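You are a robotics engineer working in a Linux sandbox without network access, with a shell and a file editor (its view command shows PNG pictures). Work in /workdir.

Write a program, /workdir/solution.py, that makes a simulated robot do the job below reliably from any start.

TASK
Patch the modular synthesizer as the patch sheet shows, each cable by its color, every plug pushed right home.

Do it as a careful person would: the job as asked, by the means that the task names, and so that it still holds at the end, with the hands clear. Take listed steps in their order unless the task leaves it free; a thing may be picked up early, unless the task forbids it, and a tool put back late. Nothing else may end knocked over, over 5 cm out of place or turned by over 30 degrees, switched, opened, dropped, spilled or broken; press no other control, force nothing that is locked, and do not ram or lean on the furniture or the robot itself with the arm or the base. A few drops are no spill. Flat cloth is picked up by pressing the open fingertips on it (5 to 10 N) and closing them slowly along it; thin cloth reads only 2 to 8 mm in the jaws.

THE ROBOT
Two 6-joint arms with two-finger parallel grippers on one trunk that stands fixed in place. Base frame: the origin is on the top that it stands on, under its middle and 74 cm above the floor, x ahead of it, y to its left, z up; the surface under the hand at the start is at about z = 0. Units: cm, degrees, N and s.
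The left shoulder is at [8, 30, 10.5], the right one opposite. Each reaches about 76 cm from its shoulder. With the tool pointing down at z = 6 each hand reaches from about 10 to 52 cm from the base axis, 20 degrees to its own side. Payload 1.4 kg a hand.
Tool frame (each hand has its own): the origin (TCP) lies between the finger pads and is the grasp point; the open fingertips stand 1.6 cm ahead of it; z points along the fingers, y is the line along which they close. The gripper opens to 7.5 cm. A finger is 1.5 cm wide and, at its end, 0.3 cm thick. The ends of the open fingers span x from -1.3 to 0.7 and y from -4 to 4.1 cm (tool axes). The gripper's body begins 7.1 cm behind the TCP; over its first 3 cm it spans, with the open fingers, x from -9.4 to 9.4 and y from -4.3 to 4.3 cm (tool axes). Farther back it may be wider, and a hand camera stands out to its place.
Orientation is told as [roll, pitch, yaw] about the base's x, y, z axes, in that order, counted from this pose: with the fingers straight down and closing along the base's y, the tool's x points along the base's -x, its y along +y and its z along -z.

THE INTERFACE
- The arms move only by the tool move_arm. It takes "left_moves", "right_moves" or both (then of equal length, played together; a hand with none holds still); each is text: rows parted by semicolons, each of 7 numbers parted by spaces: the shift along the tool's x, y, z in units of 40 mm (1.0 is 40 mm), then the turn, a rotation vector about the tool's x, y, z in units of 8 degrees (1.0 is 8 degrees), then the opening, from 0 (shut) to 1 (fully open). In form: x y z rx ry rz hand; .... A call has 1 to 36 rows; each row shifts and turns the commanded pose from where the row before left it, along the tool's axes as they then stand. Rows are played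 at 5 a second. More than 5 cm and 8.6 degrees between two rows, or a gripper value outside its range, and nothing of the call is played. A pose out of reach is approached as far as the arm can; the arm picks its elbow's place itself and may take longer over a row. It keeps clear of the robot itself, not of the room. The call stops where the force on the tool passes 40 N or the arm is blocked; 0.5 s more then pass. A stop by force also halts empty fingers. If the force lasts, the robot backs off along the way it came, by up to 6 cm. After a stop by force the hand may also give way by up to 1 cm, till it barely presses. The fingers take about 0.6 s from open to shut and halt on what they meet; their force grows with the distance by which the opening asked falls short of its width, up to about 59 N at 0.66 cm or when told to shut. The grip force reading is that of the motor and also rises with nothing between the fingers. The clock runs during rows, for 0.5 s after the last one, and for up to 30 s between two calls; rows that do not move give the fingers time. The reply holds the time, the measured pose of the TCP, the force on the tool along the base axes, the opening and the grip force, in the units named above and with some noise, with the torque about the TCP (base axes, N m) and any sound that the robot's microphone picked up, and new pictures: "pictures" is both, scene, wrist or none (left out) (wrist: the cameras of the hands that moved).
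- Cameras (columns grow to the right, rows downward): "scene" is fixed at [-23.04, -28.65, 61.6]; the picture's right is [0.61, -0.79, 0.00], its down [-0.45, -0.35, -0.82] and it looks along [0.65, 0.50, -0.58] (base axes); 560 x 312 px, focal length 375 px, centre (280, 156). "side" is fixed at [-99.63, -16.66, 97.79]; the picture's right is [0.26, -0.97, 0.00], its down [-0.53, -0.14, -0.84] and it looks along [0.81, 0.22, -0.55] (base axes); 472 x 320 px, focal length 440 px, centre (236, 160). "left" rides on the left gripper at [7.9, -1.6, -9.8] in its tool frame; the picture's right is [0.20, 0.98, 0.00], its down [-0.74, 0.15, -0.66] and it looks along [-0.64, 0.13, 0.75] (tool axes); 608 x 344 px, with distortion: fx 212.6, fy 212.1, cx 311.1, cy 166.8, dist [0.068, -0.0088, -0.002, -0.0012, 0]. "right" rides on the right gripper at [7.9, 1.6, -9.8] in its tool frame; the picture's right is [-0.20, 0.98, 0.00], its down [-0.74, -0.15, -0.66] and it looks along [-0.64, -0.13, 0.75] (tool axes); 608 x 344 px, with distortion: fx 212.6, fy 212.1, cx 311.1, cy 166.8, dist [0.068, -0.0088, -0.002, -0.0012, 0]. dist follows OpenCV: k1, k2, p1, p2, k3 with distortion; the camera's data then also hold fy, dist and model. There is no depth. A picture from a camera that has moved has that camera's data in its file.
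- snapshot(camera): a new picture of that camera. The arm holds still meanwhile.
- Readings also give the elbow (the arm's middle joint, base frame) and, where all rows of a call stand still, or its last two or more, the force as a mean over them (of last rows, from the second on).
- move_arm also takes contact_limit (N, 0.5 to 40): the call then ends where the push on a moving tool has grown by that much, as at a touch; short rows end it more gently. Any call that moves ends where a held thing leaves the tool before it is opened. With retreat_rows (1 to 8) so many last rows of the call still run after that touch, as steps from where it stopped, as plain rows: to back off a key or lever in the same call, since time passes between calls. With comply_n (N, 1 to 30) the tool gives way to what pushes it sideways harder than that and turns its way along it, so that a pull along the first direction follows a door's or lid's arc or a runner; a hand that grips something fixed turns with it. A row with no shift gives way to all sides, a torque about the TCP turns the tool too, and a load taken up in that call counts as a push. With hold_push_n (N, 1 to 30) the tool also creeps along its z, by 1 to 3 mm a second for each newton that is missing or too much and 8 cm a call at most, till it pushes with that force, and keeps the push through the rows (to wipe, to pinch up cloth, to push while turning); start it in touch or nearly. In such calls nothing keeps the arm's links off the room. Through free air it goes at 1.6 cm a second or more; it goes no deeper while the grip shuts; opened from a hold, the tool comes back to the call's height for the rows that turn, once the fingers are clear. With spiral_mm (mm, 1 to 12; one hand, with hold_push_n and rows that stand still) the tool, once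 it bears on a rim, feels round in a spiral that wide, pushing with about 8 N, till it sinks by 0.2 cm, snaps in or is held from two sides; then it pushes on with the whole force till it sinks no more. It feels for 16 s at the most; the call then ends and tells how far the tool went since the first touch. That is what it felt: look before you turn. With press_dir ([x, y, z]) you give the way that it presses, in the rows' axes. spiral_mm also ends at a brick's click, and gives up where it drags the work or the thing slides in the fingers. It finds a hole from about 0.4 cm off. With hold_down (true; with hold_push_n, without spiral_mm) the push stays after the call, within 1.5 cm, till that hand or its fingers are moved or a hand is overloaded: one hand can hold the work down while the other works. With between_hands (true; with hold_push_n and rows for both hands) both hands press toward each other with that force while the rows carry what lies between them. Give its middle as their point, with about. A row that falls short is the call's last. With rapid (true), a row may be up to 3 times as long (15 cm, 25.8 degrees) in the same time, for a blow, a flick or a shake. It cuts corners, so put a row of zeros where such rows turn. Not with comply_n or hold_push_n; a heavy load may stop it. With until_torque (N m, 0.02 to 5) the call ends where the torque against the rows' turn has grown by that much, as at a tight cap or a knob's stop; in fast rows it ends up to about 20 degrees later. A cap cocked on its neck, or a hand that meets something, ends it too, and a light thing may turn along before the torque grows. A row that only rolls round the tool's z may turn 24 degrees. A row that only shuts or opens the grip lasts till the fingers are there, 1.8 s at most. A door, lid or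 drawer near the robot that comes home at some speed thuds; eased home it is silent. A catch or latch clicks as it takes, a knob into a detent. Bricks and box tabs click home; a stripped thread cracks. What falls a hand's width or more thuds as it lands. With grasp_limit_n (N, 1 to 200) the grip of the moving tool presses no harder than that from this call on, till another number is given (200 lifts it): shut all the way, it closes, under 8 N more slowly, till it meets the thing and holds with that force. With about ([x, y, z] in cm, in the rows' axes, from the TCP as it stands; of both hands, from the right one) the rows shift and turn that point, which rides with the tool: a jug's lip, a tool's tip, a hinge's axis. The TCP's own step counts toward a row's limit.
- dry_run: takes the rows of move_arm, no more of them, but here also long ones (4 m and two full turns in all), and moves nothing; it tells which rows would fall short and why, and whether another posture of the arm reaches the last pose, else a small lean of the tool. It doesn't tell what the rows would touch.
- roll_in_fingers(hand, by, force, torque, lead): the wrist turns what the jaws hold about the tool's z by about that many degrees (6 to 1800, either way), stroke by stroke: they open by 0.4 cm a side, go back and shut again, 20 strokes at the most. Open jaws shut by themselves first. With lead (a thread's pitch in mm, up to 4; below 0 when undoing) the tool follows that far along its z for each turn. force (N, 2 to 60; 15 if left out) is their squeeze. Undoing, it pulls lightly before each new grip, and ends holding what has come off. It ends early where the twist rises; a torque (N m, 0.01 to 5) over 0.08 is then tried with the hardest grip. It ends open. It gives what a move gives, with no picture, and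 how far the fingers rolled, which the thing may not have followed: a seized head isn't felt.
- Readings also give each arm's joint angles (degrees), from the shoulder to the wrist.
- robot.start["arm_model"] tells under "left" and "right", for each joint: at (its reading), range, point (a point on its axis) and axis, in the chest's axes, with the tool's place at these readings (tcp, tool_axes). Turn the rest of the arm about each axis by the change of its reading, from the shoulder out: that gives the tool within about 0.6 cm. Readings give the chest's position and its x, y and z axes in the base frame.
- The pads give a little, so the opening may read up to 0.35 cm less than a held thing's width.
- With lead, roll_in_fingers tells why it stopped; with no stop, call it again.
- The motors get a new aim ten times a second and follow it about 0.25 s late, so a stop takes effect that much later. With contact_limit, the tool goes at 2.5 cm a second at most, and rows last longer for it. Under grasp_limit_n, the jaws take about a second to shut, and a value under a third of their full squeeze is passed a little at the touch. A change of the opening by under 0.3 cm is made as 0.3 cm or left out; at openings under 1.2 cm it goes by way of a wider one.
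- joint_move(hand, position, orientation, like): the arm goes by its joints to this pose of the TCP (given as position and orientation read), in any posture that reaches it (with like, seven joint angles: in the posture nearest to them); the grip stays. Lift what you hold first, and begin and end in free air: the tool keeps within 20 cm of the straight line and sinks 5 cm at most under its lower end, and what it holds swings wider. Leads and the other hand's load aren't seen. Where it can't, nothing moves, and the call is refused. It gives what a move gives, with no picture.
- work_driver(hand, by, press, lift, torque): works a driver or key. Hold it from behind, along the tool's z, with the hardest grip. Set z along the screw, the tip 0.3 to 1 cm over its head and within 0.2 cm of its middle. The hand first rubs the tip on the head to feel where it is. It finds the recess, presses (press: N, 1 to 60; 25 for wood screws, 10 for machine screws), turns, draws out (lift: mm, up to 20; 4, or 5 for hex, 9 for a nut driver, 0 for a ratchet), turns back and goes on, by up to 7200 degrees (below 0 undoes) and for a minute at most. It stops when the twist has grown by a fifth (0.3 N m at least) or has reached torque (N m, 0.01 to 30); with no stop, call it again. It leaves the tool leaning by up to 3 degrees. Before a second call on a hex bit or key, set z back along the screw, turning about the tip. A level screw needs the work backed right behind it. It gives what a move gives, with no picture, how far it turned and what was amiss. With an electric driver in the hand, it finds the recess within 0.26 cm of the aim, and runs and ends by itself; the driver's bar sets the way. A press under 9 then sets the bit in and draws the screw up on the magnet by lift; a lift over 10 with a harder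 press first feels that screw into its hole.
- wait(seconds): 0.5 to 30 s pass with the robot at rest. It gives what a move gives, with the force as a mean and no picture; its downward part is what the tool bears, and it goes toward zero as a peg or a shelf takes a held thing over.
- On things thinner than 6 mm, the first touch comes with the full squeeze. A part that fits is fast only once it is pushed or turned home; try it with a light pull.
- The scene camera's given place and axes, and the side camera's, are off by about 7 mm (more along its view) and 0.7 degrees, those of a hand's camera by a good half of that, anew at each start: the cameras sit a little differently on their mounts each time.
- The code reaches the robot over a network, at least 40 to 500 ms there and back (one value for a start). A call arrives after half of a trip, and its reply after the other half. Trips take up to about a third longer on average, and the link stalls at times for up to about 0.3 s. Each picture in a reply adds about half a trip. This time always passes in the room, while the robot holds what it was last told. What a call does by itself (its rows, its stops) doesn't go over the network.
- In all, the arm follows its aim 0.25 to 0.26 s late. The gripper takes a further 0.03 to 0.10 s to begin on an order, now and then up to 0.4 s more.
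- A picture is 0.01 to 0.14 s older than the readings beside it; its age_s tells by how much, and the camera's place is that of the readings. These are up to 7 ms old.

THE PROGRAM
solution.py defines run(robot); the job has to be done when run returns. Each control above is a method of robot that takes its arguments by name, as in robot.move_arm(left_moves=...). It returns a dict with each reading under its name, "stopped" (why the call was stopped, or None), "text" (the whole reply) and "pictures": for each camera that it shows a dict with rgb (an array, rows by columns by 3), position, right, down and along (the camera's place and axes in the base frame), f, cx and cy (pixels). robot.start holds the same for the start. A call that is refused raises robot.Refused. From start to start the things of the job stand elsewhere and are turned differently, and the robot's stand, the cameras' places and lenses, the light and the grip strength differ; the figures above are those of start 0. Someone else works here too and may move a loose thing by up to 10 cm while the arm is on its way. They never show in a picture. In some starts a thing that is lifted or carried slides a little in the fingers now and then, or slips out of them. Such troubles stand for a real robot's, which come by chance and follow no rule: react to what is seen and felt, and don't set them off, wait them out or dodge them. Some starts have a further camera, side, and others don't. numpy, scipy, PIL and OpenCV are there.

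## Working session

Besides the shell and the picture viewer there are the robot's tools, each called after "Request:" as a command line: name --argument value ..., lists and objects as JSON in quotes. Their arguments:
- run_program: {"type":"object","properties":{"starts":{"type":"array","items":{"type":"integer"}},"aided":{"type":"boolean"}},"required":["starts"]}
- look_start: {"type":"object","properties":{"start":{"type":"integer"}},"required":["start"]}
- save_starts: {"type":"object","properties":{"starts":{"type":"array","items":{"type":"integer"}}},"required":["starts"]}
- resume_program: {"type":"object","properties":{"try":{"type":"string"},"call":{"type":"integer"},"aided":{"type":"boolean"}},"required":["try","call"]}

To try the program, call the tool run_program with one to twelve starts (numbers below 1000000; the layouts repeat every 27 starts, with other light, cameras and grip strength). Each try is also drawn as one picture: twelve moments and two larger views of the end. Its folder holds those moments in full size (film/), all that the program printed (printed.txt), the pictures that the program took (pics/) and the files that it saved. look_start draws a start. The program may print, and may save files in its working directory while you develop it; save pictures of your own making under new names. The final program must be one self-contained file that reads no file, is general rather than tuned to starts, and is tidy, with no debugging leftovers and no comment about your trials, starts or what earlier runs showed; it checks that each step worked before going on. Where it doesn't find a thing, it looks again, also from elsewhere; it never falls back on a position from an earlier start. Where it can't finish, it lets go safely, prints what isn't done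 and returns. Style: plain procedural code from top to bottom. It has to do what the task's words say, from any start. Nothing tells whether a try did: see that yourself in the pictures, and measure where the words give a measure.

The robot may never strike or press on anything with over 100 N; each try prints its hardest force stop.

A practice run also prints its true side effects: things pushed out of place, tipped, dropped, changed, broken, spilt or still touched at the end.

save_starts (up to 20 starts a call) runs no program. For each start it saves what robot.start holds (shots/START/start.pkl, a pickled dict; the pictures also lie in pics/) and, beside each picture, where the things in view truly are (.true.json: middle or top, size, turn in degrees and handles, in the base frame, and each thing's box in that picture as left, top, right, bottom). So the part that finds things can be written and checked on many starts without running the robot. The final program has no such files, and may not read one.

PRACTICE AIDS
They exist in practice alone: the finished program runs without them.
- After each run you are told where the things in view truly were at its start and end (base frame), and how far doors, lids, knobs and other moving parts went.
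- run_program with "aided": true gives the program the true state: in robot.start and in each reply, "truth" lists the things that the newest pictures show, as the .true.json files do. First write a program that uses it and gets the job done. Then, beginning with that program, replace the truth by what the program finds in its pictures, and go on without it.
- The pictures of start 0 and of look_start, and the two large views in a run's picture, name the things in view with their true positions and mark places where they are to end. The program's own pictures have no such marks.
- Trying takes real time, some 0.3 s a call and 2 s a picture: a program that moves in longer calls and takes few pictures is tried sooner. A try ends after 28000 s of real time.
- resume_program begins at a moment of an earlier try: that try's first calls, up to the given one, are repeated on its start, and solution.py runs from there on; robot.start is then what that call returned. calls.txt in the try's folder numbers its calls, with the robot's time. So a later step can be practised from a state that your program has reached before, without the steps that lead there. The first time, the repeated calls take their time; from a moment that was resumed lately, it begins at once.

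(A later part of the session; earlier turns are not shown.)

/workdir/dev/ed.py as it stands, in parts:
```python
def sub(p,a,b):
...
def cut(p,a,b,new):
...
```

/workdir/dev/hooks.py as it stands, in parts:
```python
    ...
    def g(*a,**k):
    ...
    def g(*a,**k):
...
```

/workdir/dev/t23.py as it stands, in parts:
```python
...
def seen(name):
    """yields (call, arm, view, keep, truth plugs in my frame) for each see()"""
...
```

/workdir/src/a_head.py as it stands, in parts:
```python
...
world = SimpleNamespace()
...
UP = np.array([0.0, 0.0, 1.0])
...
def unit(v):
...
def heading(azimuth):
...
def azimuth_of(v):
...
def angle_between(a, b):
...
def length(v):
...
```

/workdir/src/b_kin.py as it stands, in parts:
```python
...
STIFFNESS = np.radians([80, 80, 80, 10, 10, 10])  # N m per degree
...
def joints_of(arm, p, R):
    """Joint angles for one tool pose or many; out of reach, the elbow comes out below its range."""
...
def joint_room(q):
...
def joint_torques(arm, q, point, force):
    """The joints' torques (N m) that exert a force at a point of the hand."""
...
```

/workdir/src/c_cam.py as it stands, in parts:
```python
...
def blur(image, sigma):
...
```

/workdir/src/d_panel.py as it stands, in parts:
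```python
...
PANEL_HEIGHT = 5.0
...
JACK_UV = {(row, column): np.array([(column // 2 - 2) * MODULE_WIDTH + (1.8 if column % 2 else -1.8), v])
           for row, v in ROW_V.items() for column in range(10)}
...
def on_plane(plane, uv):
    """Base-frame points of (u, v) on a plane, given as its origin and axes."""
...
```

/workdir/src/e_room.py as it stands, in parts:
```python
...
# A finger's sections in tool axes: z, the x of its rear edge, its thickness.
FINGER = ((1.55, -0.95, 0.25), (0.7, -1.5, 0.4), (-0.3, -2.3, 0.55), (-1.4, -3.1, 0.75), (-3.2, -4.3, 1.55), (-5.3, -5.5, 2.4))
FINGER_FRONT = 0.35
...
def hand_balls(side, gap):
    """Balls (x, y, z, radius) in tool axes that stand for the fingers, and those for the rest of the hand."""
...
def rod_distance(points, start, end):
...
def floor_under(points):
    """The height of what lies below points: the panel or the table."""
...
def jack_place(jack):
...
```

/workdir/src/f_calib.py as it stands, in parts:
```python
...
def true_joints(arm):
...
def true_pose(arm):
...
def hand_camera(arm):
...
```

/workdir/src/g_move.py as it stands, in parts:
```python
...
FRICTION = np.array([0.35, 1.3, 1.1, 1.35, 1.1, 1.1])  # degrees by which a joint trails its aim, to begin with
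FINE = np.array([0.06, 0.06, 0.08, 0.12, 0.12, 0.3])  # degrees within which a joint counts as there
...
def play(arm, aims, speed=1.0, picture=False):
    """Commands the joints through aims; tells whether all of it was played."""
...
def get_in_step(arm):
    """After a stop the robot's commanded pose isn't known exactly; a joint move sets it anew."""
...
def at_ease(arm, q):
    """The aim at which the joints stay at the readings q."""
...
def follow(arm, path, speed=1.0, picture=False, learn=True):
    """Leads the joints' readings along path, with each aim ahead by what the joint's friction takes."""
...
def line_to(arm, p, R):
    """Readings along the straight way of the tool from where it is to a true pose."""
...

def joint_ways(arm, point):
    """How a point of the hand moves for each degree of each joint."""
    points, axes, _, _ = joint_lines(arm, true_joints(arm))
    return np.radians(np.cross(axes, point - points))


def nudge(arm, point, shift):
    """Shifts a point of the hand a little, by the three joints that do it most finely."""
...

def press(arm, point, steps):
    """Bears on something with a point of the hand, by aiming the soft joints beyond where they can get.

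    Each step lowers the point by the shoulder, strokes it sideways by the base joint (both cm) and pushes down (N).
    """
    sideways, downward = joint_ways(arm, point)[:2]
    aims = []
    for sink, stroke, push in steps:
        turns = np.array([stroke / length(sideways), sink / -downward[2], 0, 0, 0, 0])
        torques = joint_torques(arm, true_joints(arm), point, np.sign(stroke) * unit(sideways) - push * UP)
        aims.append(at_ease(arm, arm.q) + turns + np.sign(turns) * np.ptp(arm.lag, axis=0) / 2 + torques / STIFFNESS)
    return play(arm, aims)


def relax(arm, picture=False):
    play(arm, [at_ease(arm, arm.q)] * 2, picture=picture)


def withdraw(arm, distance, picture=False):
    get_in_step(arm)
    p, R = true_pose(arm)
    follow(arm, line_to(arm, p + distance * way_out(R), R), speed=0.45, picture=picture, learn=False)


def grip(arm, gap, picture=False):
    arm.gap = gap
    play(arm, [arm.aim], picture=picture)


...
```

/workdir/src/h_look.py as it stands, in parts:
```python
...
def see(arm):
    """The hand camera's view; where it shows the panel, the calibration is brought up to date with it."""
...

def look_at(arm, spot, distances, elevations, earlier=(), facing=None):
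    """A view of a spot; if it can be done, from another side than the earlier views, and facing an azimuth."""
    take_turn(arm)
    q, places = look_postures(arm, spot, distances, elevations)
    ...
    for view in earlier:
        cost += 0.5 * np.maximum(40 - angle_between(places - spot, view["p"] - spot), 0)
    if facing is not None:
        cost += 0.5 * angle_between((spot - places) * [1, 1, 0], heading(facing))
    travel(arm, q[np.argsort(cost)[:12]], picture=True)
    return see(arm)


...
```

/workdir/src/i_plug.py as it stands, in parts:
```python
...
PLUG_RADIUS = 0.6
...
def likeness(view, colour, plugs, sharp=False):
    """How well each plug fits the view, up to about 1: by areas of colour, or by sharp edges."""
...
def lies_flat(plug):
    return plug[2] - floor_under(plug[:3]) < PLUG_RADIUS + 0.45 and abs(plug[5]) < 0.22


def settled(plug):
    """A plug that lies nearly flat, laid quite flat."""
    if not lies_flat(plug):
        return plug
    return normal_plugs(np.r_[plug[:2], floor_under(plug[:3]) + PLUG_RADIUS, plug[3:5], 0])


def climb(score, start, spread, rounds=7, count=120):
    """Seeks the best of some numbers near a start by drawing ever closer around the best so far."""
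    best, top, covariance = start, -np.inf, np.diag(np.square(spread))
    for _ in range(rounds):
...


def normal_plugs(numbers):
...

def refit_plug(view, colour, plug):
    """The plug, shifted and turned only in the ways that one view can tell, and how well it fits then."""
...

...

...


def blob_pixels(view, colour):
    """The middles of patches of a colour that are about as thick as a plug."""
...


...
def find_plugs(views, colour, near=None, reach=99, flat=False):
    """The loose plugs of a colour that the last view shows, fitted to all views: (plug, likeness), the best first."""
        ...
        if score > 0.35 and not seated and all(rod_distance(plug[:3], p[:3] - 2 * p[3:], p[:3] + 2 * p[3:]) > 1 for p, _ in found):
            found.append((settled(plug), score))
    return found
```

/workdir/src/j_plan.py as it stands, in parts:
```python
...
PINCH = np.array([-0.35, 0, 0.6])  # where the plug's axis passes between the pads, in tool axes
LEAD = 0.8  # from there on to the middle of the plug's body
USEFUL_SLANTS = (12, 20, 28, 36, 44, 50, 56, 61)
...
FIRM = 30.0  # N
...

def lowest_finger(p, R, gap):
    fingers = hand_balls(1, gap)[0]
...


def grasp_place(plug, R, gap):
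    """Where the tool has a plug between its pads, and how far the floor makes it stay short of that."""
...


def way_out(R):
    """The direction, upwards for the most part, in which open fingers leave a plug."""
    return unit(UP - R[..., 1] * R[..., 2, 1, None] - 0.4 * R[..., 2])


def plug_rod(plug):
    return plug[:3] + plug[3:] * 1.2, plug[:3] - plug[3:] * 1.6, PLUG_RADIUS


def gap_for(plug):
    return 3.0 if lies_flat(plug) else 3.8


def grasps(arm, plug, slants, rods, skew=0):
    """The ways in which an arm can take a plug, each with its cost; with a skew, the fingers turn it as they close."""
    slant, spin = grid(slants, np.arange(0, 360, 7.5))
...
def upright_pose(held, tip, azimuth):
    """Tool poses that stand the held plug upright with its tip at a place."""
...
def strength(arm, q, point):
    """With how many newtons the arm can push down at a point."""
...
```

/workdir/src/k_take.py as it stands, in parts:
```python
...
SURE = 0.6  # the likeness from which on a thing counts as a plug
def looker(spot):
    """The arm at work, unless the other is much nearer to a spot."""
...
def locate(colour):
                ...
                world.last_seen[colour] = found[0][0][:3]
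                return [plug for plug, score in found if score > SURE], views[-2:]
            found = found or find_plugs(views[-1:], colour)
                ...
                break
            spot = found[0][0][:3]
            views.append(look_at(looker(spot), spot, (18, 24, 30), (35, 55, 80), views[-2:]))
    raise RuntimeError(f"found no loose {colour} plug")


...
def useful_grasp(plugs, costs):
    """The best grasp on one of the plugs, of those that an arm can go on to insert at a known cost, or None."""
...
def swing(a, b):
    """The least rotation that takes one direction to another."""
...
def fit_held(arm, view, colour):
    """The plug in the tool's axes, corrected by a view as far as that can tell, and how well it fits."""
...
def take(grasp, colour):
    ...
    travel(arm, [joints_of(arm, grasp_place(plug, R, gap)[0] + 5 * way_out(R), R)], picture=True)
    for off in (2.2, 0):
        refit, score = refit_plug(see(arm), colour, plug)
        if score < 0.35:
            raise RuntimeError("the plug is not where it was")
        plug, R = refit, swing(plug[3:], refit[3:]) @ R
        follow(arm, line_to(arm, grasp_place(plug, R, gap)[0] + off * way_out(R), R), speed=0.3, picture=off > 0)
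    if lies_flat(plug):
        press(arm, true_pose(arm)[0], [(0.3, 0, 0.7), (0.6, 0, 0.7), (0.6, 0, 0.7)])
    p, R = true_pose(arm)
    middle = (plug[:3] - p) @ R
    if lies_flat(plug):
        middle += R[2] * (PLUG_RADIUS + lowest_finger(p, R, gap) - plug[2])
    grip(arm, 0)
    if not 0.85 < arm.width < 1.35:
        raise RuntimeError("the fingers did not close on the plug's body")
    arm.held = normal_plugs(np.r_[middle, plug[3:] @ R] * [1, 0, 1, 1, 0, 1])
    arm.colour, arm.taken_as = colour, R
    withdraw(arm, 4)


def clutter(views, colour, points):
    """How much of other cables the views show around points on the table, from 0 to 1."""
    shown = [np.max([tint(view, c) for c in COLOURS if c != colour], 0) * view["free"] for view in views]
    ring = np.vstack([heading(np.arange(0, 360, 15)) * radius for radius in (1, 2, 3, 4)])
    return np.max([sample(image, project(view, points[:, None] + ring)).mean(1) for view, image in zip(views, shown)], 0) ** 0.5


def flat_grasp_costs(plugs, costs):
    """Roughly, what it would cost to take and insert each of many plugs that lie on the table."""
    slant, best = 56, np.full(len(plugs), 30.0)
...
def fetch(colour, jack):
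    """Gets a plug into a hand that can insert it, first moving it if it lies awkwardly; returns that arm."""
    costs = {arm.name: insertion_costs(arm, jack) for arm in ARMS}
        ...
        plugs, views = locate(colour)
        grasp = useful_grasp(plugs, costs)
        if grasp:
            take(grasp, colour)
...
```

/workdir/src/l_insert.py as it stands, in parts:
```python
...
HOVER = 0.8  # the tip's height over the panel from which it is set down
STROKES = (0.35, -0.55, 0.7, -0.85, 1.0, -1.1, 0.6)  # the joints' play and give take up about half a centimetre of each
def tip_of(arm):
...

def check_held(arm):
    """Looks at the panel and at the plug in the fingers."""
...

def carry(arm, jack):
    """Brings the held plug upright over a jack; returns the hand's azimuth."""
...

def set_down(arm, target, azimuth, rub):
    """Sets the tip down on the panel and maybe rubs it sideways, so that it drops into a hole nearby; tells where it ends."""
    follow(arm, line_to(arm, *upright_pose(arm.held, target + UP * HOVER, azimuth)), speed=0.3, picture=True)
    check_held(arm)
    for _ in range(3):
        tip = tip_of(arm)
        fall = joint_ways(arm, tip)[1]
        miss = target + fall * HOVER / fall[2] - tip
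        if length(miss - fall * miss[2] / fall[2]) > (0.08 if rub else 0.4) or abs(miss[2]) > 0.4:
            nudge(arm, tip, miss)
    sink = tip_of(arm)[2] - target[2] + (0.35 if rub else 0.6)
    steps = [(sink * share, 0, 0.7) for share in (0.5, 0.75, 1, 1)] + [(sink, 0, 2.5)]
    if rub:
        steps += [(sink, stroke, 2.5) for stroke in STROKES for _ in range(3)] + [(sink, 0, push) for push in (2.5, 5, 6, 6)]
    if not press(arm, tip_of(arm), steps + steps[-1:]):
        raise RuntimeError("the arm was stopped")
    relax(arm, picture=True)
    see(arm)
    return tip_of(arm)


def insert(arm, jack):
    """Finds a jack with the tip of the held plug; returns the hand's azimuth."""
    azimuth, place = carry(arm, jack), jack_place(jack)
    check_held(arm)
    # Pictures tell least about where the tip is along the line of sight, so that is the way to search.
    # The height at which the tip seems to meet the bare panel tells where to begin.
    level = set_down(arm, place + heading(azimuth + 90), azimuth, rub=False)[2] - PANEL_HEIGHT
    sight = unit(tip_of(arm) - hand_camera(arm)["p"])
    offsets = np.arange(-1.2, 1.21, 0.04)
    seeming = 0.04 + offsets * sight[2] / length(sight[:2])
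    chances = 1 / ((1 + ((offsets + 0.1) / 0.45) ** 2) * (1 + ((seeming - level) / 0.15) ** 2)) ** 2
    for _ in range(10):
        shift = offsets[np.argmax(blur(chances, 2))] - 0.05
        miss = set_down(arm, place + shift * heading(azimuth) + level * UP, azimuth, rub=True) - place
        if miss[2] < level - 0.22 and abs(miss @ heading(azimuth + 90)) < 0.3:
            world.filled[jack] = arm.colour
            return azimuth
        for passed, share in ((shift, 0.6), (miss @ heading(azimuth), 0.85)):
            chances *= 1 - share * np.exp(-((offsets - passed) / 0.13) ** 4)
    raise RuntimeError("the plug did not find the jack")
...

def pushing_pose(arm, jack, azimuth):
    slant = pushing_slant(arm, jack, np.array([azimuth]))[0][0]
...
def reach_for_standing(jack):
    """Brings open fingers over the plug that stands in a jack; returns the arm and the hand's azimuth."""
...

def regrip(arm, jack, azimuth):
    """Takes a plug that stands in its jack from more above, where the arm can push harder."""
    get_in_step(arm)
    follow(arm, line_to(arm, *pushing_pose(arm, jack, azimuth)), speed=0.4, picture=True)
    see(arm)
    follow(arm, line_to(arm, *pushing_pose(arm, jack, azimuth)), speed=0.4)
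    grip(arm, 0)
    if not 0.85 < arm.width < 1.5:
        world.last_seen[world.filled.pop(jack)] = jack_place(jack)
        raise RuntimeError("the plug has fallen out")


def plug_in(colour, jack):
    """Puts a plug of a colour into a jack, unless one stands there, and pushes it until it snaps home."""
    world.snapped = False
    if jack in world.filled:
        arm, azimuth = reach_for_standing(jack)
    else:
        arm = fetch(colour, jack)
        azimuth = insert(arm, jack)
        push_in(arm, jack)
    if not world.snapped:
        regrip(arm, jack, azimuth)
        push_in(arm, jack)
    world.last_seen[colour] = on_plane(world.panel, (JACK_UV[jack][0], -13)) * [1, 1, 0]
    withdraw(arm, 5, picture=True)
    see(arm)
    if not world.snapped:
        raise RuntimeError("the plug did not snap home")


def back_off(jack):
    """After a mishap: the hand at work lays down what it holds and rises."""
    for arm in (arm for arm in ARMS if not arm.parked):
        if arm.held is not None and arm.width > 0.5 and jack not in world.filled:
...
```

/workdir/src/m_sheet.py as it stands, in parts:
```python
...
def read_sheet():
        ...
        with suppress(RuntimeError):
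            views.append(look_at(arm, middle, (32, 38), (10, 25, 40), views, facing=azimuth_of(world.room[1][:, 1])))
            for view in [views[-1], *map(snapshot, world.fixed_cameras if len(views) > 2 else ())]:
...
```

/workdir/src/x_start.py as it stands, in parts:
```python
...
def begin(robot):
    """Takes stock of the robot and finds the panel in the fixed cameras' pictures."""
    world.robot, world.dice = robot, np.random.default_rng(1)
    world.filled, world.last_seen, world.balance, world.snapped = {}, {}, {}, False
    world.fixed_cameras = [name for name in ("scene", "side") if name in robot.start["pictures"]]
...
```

View /workdir/view/m.png

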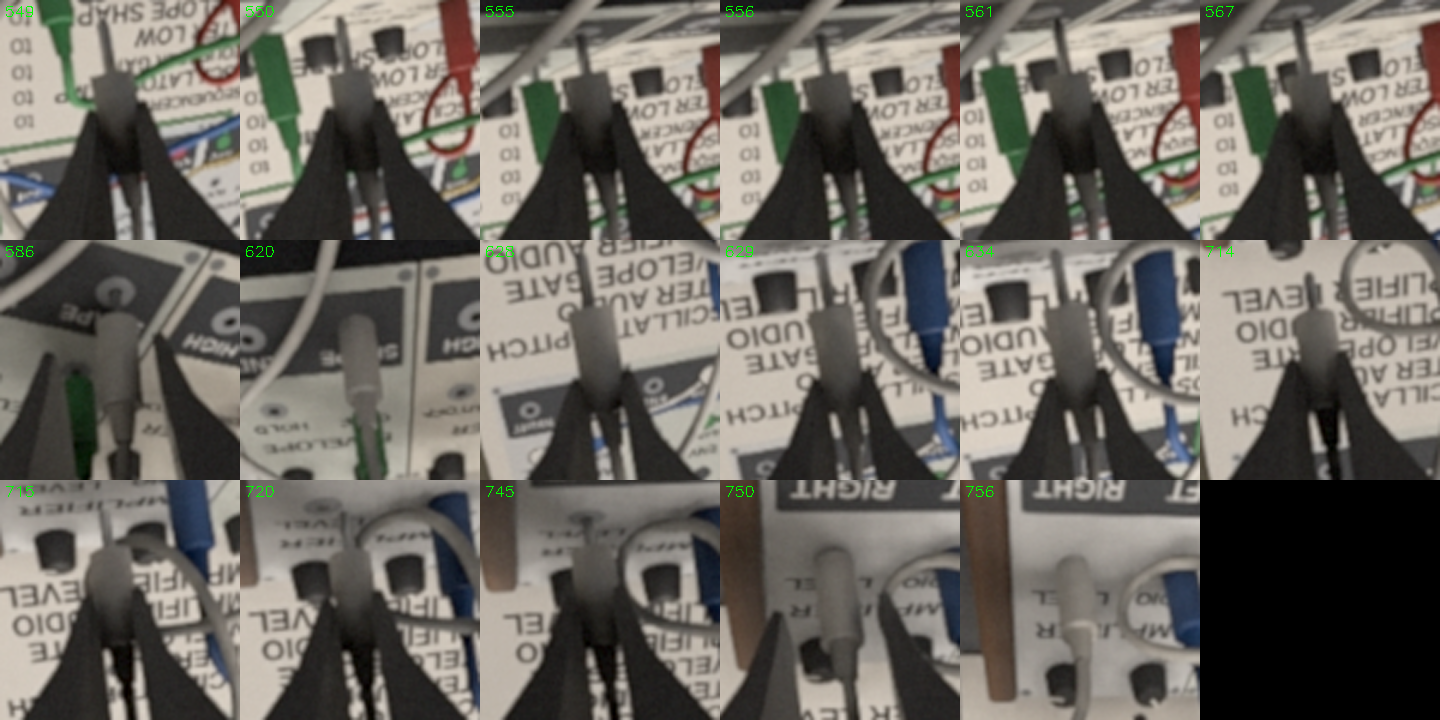

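```bash
cd /workdir && grep -E "   see" runs/030*/notes.txt | sed -E 's/\[ +/[/; s/ +/ /g' | awk '{gsub(/[\[\]]/,""); if ($5!="-" && ($6*$6+$7*$7+$8*$8>0.16 || $9>1.2)) printf "%s:%s n%s(%s,%s,%s) %s | ", $1,substr($4,1,1),$5,$6,$7,$8,$9}'; echo; grep -E "^\[(549|550|553|556|562|568|573|628|629|635|641|714|715|718) .*fit_held" runs/030*/notes.txt | sed -E 's/ +/ /g' | cut -c1-85;  grep -E "^\[(55[0-9]|56[0-9]|57[0-9]|62[89]|63[0-9]) .*  see" runs/030*/notes.txt | awk '{printf "%s %s; ",$1,$5}'; echo; grep refit_plug runs/030*/notes.txt | grep -oE "(yellow|red|green|blue|white)|[0-9.]+\]$" | tr '\n' ' '
```

```text
2:r n27(-0.06,0.21,0.15) 4.18 | 3:r n15(-0.16,0.36,-0.25) 0.36 | 6:l n25(0.96,0.16,0.63) 4.41 | 7:l n15(0.1,0.21,-0.73) 2.50 | 
[549 t1647] fit_held [right view+ white] -> [[ 0.25 0.07 1.06 0.83 -0.01 0.56] 0.26] 
[550 t1650] fit_held [right view+ white] -> [[ 0.42 0.04 1.18 0.83 -0.01 0.56] 0.28] 
[553 t1655] fit_held [right view+ white] -> [[ 0.26 -0.01 1.07 0.83 0. 0.56] 0.15] [(
[556 t1666] fit_held [right view+ white] -> [[ 0.24 0.03 1.06 0.83 -0.03 0.56] 0.36] 
[562 t1682] fit_held [right view+ white] -> [[ 0.34 0.05 1.13 0.83 -0.01 0.56] 0.21] 
[568 t1698] fit_held [right view+ white] -> [[ 1.79 -0.03 2.11 0.83 -0.04 0.56] 0.25]
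[573 t1713] fit_held [right view+ white] -> [[ 1.92 -0.09 2.18 0.83 -0.1 0.56] 0.41] 
[628 t1850] fit_held [right view- white] -> [[1.36 0.05 1.69 0.89 0.03 0.46] 0.16] [(
[629 t1852] fit_held [right view- white] -> [[2.22 0.03 2.18 0.89 0.01 0.46] 0.41] [(
[635 t1863] fit_held [right view+ white] -> [[1.49 0.05 1.84 0.89 0.02 0.46] 0.35] [(
[641 t1879] fit_held [right view+ white] -> [[ 0.98 0.03 1.56 0.89 -0.01 0.46] 0.39] 
[714 t2105] fit_held [right view- white] -> [[0.19 0.05 1.76 0.69 0.01 0.72] 0.28] [(
[715 t2108] fit_held [right view+ white] -> [[0.2 0.04 1.76 0.69 0.01 0.72] 0.30] [([
[718 t2114] fit_held [right view+ white] -> [[0.15 0.02 1.74 0.69 0. 0.72] 0.28] [([4
[550 12; [552 10; [553 11; [555 9; [556 11; [561 10; [562 12; [567 9; [568 12; [572 10; [573 12; [576 11; [577 13; [628 -; [629 -; [634 7; [635 7; 
yellow 1.06] yellow 1.03] yellow 1.03] yellow 1.02] red 0.94] red 0.94] red 0.97] red 0.93] green 0.70] green 0.59] green 0.85] green 0.84] green 0.82] green 0.81] blue 0.92] blue 0.88] blue 0.94] blue 0.90] blue 0.94] blue 0.95] white 1.03] white 0.85] white 1.09] white 1.07] white 0.97] white 0.92] white 0.52] white 0.38] 
```

```bash
cd /workdir && python3 - <<'E'
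import sys; sys.path.insert(0,'dev')
from ed import *
sub('e_room.py','(1.55, -0.95, 0.25)','(1.55, -0.65, 0.25)')
cut('g_move.py','def joint_ways(','def joint_ways(','''def reach(arm, p, R):
    """Brings the tool to a true pose, even against the pull of a cord."""
    path = line_to(arm, p, R)
    follow(arm, path, speed=0.35)
    for _ in range(3):
        if length(true_pose(arm)[0] - p) > 0.25:
            behind = np.clip(path[-1] - arm.q, -2 * FRICTION, 2 * FRICTION) * [1, 0.5, 0.5, 1, 1, 1]
            loosen = np.sign(behind) * (np.abs(behind) > FINE) * np.ptp(arm.lag, axis=0) / 2
            play(arm, [arm.aim + behind + loosen] * 3 + [arm.aim + behind])


''')
cut('g_move.py','def press(','def relax(','''def press(arm, point, steps):
    """Bears on something with a point of the hand, by aiming the soft joints beyond where they can get.

    Each step lowers the point by the shoulder and strokes it sideways by the base joint (cm); it pushes down and ahead (N).
    """
    sideways, downward = joint_ways(arm, point)[:2]
    ahead, aims = np.cross(true_pose(arm)[1][:, 1], UP), []
    for sink, stroke, push, lean in steps:
        turns = np.array([stroke / length(sideways), sink / -downward[2], 0, 0, 0, 0])
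        torques = joint_torques(arm, true_joints(arm), point, np.sign(stroke) * unit(sideways) - push * UP + lean * ahead)
        aims.append(at_ease(arm, arm.q) + turns + np.sign(turns) * np.ptp(arm.lag, axis=0) / 2 + torques / STIFFNESS)
    return play(arm, aims)


''')
cut('g_move.py','def withdraw(','def grip(','''def way_out(R):
    """The direction, upwards for the most part, in which open fingers leave a plug."""
    return unit(UP - R[..., 1] * R[..., 2, 1, None] - 0.4 * R[..., 2])


def withdraw(arm, distance):
    """Lifts the hand, if need be drawing it in as well."""
    get_in_step(arm)
    p, R = true_pose(arm)
    ends = p + distance * unit(way_out(R) + np.array([0, 0.5, 1, -0.5])[:, None] * unit((arm.base - p) * [1, 1, 0]))
    best = np.argmax(np.minimum(joint_room(joints_of(arm, ends, R)), 1))
    follow(arm, line_to(arm, ends[best], R), speed=0.45, learn=False)


''')
cut('j_plan.py','def way_out(','def plug_rod(','')
cut('j_plan.py','def lowest_finger(','def grasp_place(','''def lowest_finger(p, R, gap, part=slice(None)):
    fingers = hand_balls(1, gap)[0][part]
    return (p[..., 2:] + R[..., 2, :] @ fingers[:, :3].T - fingers[:, 3]).min(-1)


''')
sub('h_look.py','earlier=(), facing=None):','earlier=(), facing=()):')
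sub('h_look.py','and facing an azimuth.','and facing one of some azimuths.')
sub('h_look.py','''    if facing is not None:
        cost += 0.5 * angle_between((spot - places) * [1, 1, 0], heading(facing))
''','''    if len(facing):
        cost += 0.3 * angle_between((spot - places)[:, None] * [1, 1, 0], heading(np.array(facing))).min(1)
''')
sub('m_sheet.py','facing=azimuth_of(world.room[1][:, 1])','facing=[azimuth_of(world.room[1][:, 1])]')
cut('i_plug.py','def settled(','def climb(','''def settled(plug):
    """A plug that lies nearly flat, with its middle at the height that this implies."""
    if not lies_flat(plug):
        return plug
    rise = plug[5] if abs(plug[5]) > 0.05 else 0
    return normal_plugs(np.r_[plug[:2], floor_under(plug[:3]) + PLUG_RADIUS + 1.35 * abs(rise), plug[3:5], rise])


''')
sub('i_plug.py','< PLUG_RADIUS + 0.45 and abs(plug[5]) < 0.22','< PLUG_RADIUS + 0.7 and abs(plug[5]) < 0.25')
cut('i_plug.py','def refit_plug(','def blob_pixels(','''def refit_plug(view, colour, plug, normal):
    """The plug, shifted and turned in a plane until it fits a view best, and how well that is."""
    across = unit(np.cross(normal, plug[3:]))
    changes = np.array([[*(0.5 * across), 0, 0, 0], [*(0.5 * np.cross(normal, across)), 0, 0, 0], [0, 0, 0, *(0.1 * across)]])

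    def score(shares):
        plugs = normal_plugs(plug + shares @ changes)
        return (likeness(view, colour, plugs) + likeness(view, colour, plugs, True)) / 2 - 0.005 * (shares ** 2).sum(-1)

    best, top = climb(score, np.zeros(3), np.ones(3))
    return normal_plugs(plug + best @ changes), top


def sharpened(views, colour, plug):
    """The plug with the direction that its edges show in the views."""
    fits = [refit_plug(view, colour, plug, unit(plug[:3] - view["p"]))[0] for view in views]
    normals = np.array([np.cross(unit(fit[:3] - view["p"]), fit[3:]) for fit, view in zip(fits, views)])
    return settled(np.r_[plug[:3], unit(np.linalg.solve(normals.T @ normals + 0.03 * np.eye(3), plug[3:]))])


''')
sub('i_plug.py','found.append((settled(plug), score))','found.append((plug, score))')
sub('k_take.py','return [plug for plug, score in found if score > SURE], views[-2:]','return [sharpened(views[-2:], colour, plug) for plug, score in found if score > SURE], views[-2:]')
sub('k_take.py','''            spot = found[0][0][:3]
            views.append(look_at(looker(spot), spot, (18, 24, 30), (35, 55, 80), views[-2:]))''','''            spot, way = found[0][0][:3], azimuth_of(found[0][0][3:])
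            views.append(look_at(looker(spot), spot, (18, 23, 29), (30, 42, 55), views[-2:], (way - 90, way + 90)))''')
cut('k_take.py','    for off in (2.2, 0):','def clutter(','''    for off in (2.2, 0):
        view = see(arm)
        refit, score = refit_plug(view, colour, plug, UP if lies_flat(plug) else unit(plug[:3] - view["p"]))
        if score < 0.3:
            raise RuntimeError("the plug is not where it was")
        plug, R = refit, swing(plug[3:], refit[3:]) @ R
        place, short = grasp_place(plug, R, gap)
        if off or short:
            follow(arm, line_to(arm, place + off * way_out(R), R), speed=0.3, picture=off > 0)
        else:
            reach(arm, place, R)
    grounded = lies_flat(plug) and short > 0
    if grounded:
        press(arm, true_pose(arm)[0], [(0.3, 0, 0.7, 0), (0.6, 0, 0.7, 0), (0.6, 0, 0.7, 0)])
    p, R = true_pose(arm)
    grip(arm, 0, picture=True)
    if not 0.85 < arm.width < 1.35:
        raise RuntimeError("the fingers did not close on the plug's body")
    lifted = grounded * (lowest_finger(p, R, 1.1, slice(4)) - floor_under(plug[:3]))
    arm.held = normal_plugs(np.r_[(plug[:3] + lifted * UP - p) @ R, plug[3:] @ R] * [1, 0, 1, 1, 0, 1])
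    held, score = fit_held(arm, see(arm), colour)
    arm.held, arm.colour, arm.taken_as = held if score > 0.25 else arm.held, colour, R
    if grasp.slant in USEFUL_SLANTS and not -0.2 < (arm.held[:3] - PINCH) @ arm.held[3:] < LEAD + 0.65:
        arm.held = None
        raise RuntimeError("the grip is too near an end of the plug")
    withdraw(arm, 4)


''')
cut('l_insert.py','def check_held(','def carry(','')
cut('l_insert.py','def set_down(','def pushing_pose(','''def set_down(arm, target, azimuth, rub):
    """Sets the tip down on the panel and maybe rubs it sideways, so that it drops into a hole nearby; tells where it ends."""
    hover = HOVER if rub else 2 * HOVER
    follow(arm, line_to(arm, *upright_pose(arm.held, target + UP * hover, azimuth)), speed=0.3, picture=True)
    see(arm)
    for _ in range(3):
        tip = tip_of(arm)
        fall = joint_ways(arm, tip)[1]
        miss = target + fall * hover / fall[2] - tip
        if length(miss - fall * miss[2] / fall[2]) > (0.08 if rub else 0.4) or abs(miss[2]) > 0.4:
            nudge(arm, tip, miss)
    sink = tip_of(arm)[2] - target[2] + (0.35 if rub else 0.7)
    steps = [(sink * share, 0, 0.7, 0) for share in np.linspace(0.3, 1, 4 if rub else 7)] + [(sink, 0, 2.5 if rub else 1.5, 0)] * 2
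    if rub:
        steps += [(sink, stroke, 2.5, 0) for stroke in STROKES for _ in range(3)] + [(sink, 0, push, 0) for push in (2.5, 5, 6, 6, 6)]
    if not press(arm, tip_of(arm), steps) or arm.width < 0.85:
        raise RuntimeError("the plug has slipped")
    relax(arm, picture=True)
    see(arm)
    return tip_of(arm)


def insert(arm, jack):
    """Finds a jack with the tip of the held plug; returns the hand's azimuth."""
    azimuth, place = carry(arm, jack), jack_place(jack)
    see(arm)
    # Pictures tell least about where the tip is along the line of sight, so that is the way to search.
    # The height at which the tip seems to meet the bare panel tells where to begin.
    level = set_down(arm, place + heading(azimuth + 90), azimuth, rub=False)[2] - PANEL_HEIGHT
    sight = unit(tip_of(arm) - hand_camera(arm)["p"])
    offsets = np.arange(-1.2, 1.21, 0.04)
    seeming = 0.04 + offsets * sight[2] / length(sight[:2])
    chances = 1 / ((1 + (offsets / 0.5) ** 2) * (1 + ((seeming - level) / 0.25) ** 2)) ** 2
    for _ in range(9):
        best = offsets[np.argmax(blur(chances, 3))]
        miss = set_down(arm, place + (best - 0.1) * heading(azimuth) + level * UP, azimuth, rub=True) - place
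        if miss[2] < level - 0.2 and abs(miss @ heading(azimuth + 90)) < 0.3:
            world.filled[jack] = arm.colour
            return azimuth
        level = max(level, (level + miss[2]) / 2)
        if level > 1:
            break
        chances *= 1 - 0.85 * np.exp(-((offsets - best) / 0.2) ** 4)
    raise RuntimeError("the plug did not find the jack")


def push_in(arm, jack):
    """Pushes ever harder, as far as the arm can, until the plug snaps home, and lets it go; rocking frees it if it jams."""
    most = min(strength(arm, true_joints(arm), jack_place(jack)), FIRM)
    rounds = [(min(most, 11), 0), (most, 0)]
    if most > 17:
        rounds = [(11, 0), (0.6 * most, 4), (min(most, 24), 0), (most, 0), (0.6 * most, 5.5), (most, 0), (min(most + 6, 34), 0)]
    for push, rock in rounds:
        leans = rock * np.sin(np.radians(np.arange(0, -721, -36))) if rock else np.zeros(6)
        steps = [(0.1, 0.1 * (-1) ** (row // 2), push, lean) for row, lean in enumerate(leans)] + [(0.1, 0, push, 0)]
        if world.snapped or not press(arm, jack_place(jack), steps):
            break
    relax(arm)
    grip(arm, 2.6)
    arm.held = None


''')
cut('l_insert.py','def regrip(','def back_off(','''def regrip(arm, jack, azimuth):
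    """Takes a plug that stands in its jack from more above, where the arm can push harder."""
    get_in_step(arm)
    follow(arm, line_to(arm, *pushing_pose(arm, jack, azimuth)), speed=0.4, picture=True)
    see(arm)
    reach(arm, *pushing_pose(arm, jack, azimuth))
    grip(arm, 0)
    if 0.85 < arm.width < 1.5:
        return
    if jack in world.doubtful:
        world.last_seen[world.filled.pop(jack)] = jack_place(jack)
    world.doubtful ^= {jack}
    raise RuntimeError("the fingers found no plug in the jack")


def plug_in(colour, jack):
    """Puts a plug of a colour into a jack, unless one stands there, and pushes it until it snaps home."""
    world.snapped = False
    arm = None if jack in world.filled else fetch(colour, jack)
    if arm:
        azimuth = insert(arm, jack)
        push_in(arm, jack)
    else:
        arm, azimuth = reach_for_standing(jack)
    if not world.snapped:
        regrip(arm, jack, azimuth)
        push_in(arm, jack)
    world.last_seen[colour] = on_plane(world.panel, (JACK_UV[jack][0], -15)) * [1, 1, 0]
    withdraw(arm, 5)
    if not world.snapped:
        raise RuntimeError("the plug did not snap home")


''')
sub('k_take.py','''    raise RuntimeError(f"found no loose {colour} plug")''','''    return [], []''')
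sub('k_take.py','''    """Gets a plug into a hand that can insert it, first moving it if it lies awkwardly; returns that arm."""''','''    """Gets a plug into a hand that can insert it, first moving it if it lies awkwardly.

    Returns that arm, or None if the plug seems to stand in the jack already.
    """''')
sub('k_take.py','''        grasp = useful_grasp(plugs, costs)
''','''        if not plugs or any(rod_distance(plug[:3], jack_place(jack), jack_place(jack) + 3 * UP) < 0.8 and plug[5] < -0.8 for plug in plugs):
            world.filled[jack] = colour
            world.doubtful.add(jack)
            return None
        grasp = useful_grasp(plugs, costs)
''')
sub('x_start.py','world.filled, world.last_seen, world.balance, world.snapped = {}, {}, {}, False','world.filled, world.doubtful, world.snapped, world.last_seen, world.balance = {}, set(), False, {}, {}')
E
cat > dev/t24.py <<'E'
from t23 import *
import re
name=sys.argv[1]
loc=[(int(m.group(1)),m.group(2)) for m in re.finditer(r'^\[(\d+) t\d+\] locate \[(\w+)\] -> \[\[\[',open(glob.glob(f'/workdir/runs/{name}*')[0]+'/notes.txt').read(),re.M)]
loc=dict(loc); prev=[]; emp=[0,0,0,0]
for n,arm,get,k,T in seen(name):
    prev=prev[-1:]+[get]
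    if n in loc:
        views=[g() for g in prev]; f=find_plugs(views,loc[n])
        for p,s in f:
            if s<SURE: continue
            t=min((t for t in T if t[0]==loc[n]),key=lambda t:length(t[1]-p[:3])); q=sharpened(views,loc[n],p)
            print(n,loc[n],'%.2f'%s,'true',t[2],'coarse %.0f sharp %.0f'%(angle_between(p[3:],-UP),angle_between(q[3:],-UP)),'dz %.2f'%(p[2]-t[1][2]),'elev',[round(90-angle_between(v['p']-p[:3],UP)) for v in views])
E
cd dev; python3 t24.py 030
```

```text
23 yellow 0.93 true 90 coarse 89 sharp 90 dz 0.06 elev [77, 53]
23 yellow 0.89 true 90 coarse 90 sharp 90 dz 0.05 elev [69, 57]
54 yellow 0.92 true 87 coarse 90 sharp 90 dz 0.04 elev [46, 54]
100 red 0.93 true 90 coarse 88 sharp 90 dz 0.26 elev [72, 49]
100 red 0.92 true 90 coarse 89 sharp 90 dz 0.33 elev [65, 55]
150 red 0.65 true 74 coarse 80 sharp 72 dz 0.19 elev [39, 57]
186 green 0.92 true 66 coarse 70 sharp 67 dz 0.06 elev [56, 82]
186 green 0.89 true 92 coarse 90 sharp 90 dz -0.06 elev [51, 73]
197 green 0.91 true 90 coarse 89 sharp 90 dz 0.06 elev [67, 55]
197 green 0.86 true 97 coarse 95 sharp 97 dz -0.09 elev [60, 66]
294 green 0.83 true 84 coarse 89 sharp 90 dz 0.43 elev [45, 34]
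434 blue 0.95 true 90 coarse 88 sharp 90 dz 0.07 elev [52, 80]
434 blue 0.94 true 90 coarse 89 sharp 90 dz 0.09 elev [48, 89]
446 blue 0.96 true 90 coarse 90 sharp 90 dz 0.01 elev [70, 55]
475 blue 0.94 true 71 coarse 74 sharp 72 dz 0.22 elev [60, 34]
530 white 0.87 true 90 coarse 87 sharp 90 dz 0.16 elev [68, 55]
530 white 0.82 true 90 coarse 91 sharp 90 dz 0.34 elev [62, 60]
542 white 0.85 true 90 coarse 92 sharp 90 dz 0.54 elev [70, 54]
622 white 0.88 true 59 coarse 58 sharp 59 dz 0.32 elev [46, 78]
706 white 0.93 true 71 coarse 69 sharp 71 dz 0.33 elev [51, 80]
```

```bash
cd /workdir && wc -l src/* dev/hooks.py && ls runs | tail -5
```

```text
   69 src/a_head.py
   75 src/b_kin.py
   58 src/c_cam.py
  146 src/d_panel.py
  164 src/e_room.py
   75 src/f_calib.py
  191 src/g_move.py
   86 src/h_look.py
  201 src/i_plug.py
  105 src/j_plan.py
  183 src/k_take.py
  169 src/l_insert.py
   51 src/m_sheet.py
   28 src/x_start.py
   24 src/z_run.py
   60 dev/hooks.py
 1685 total
026_start5
027_start5
028_start5
029_start5
030_start5
```

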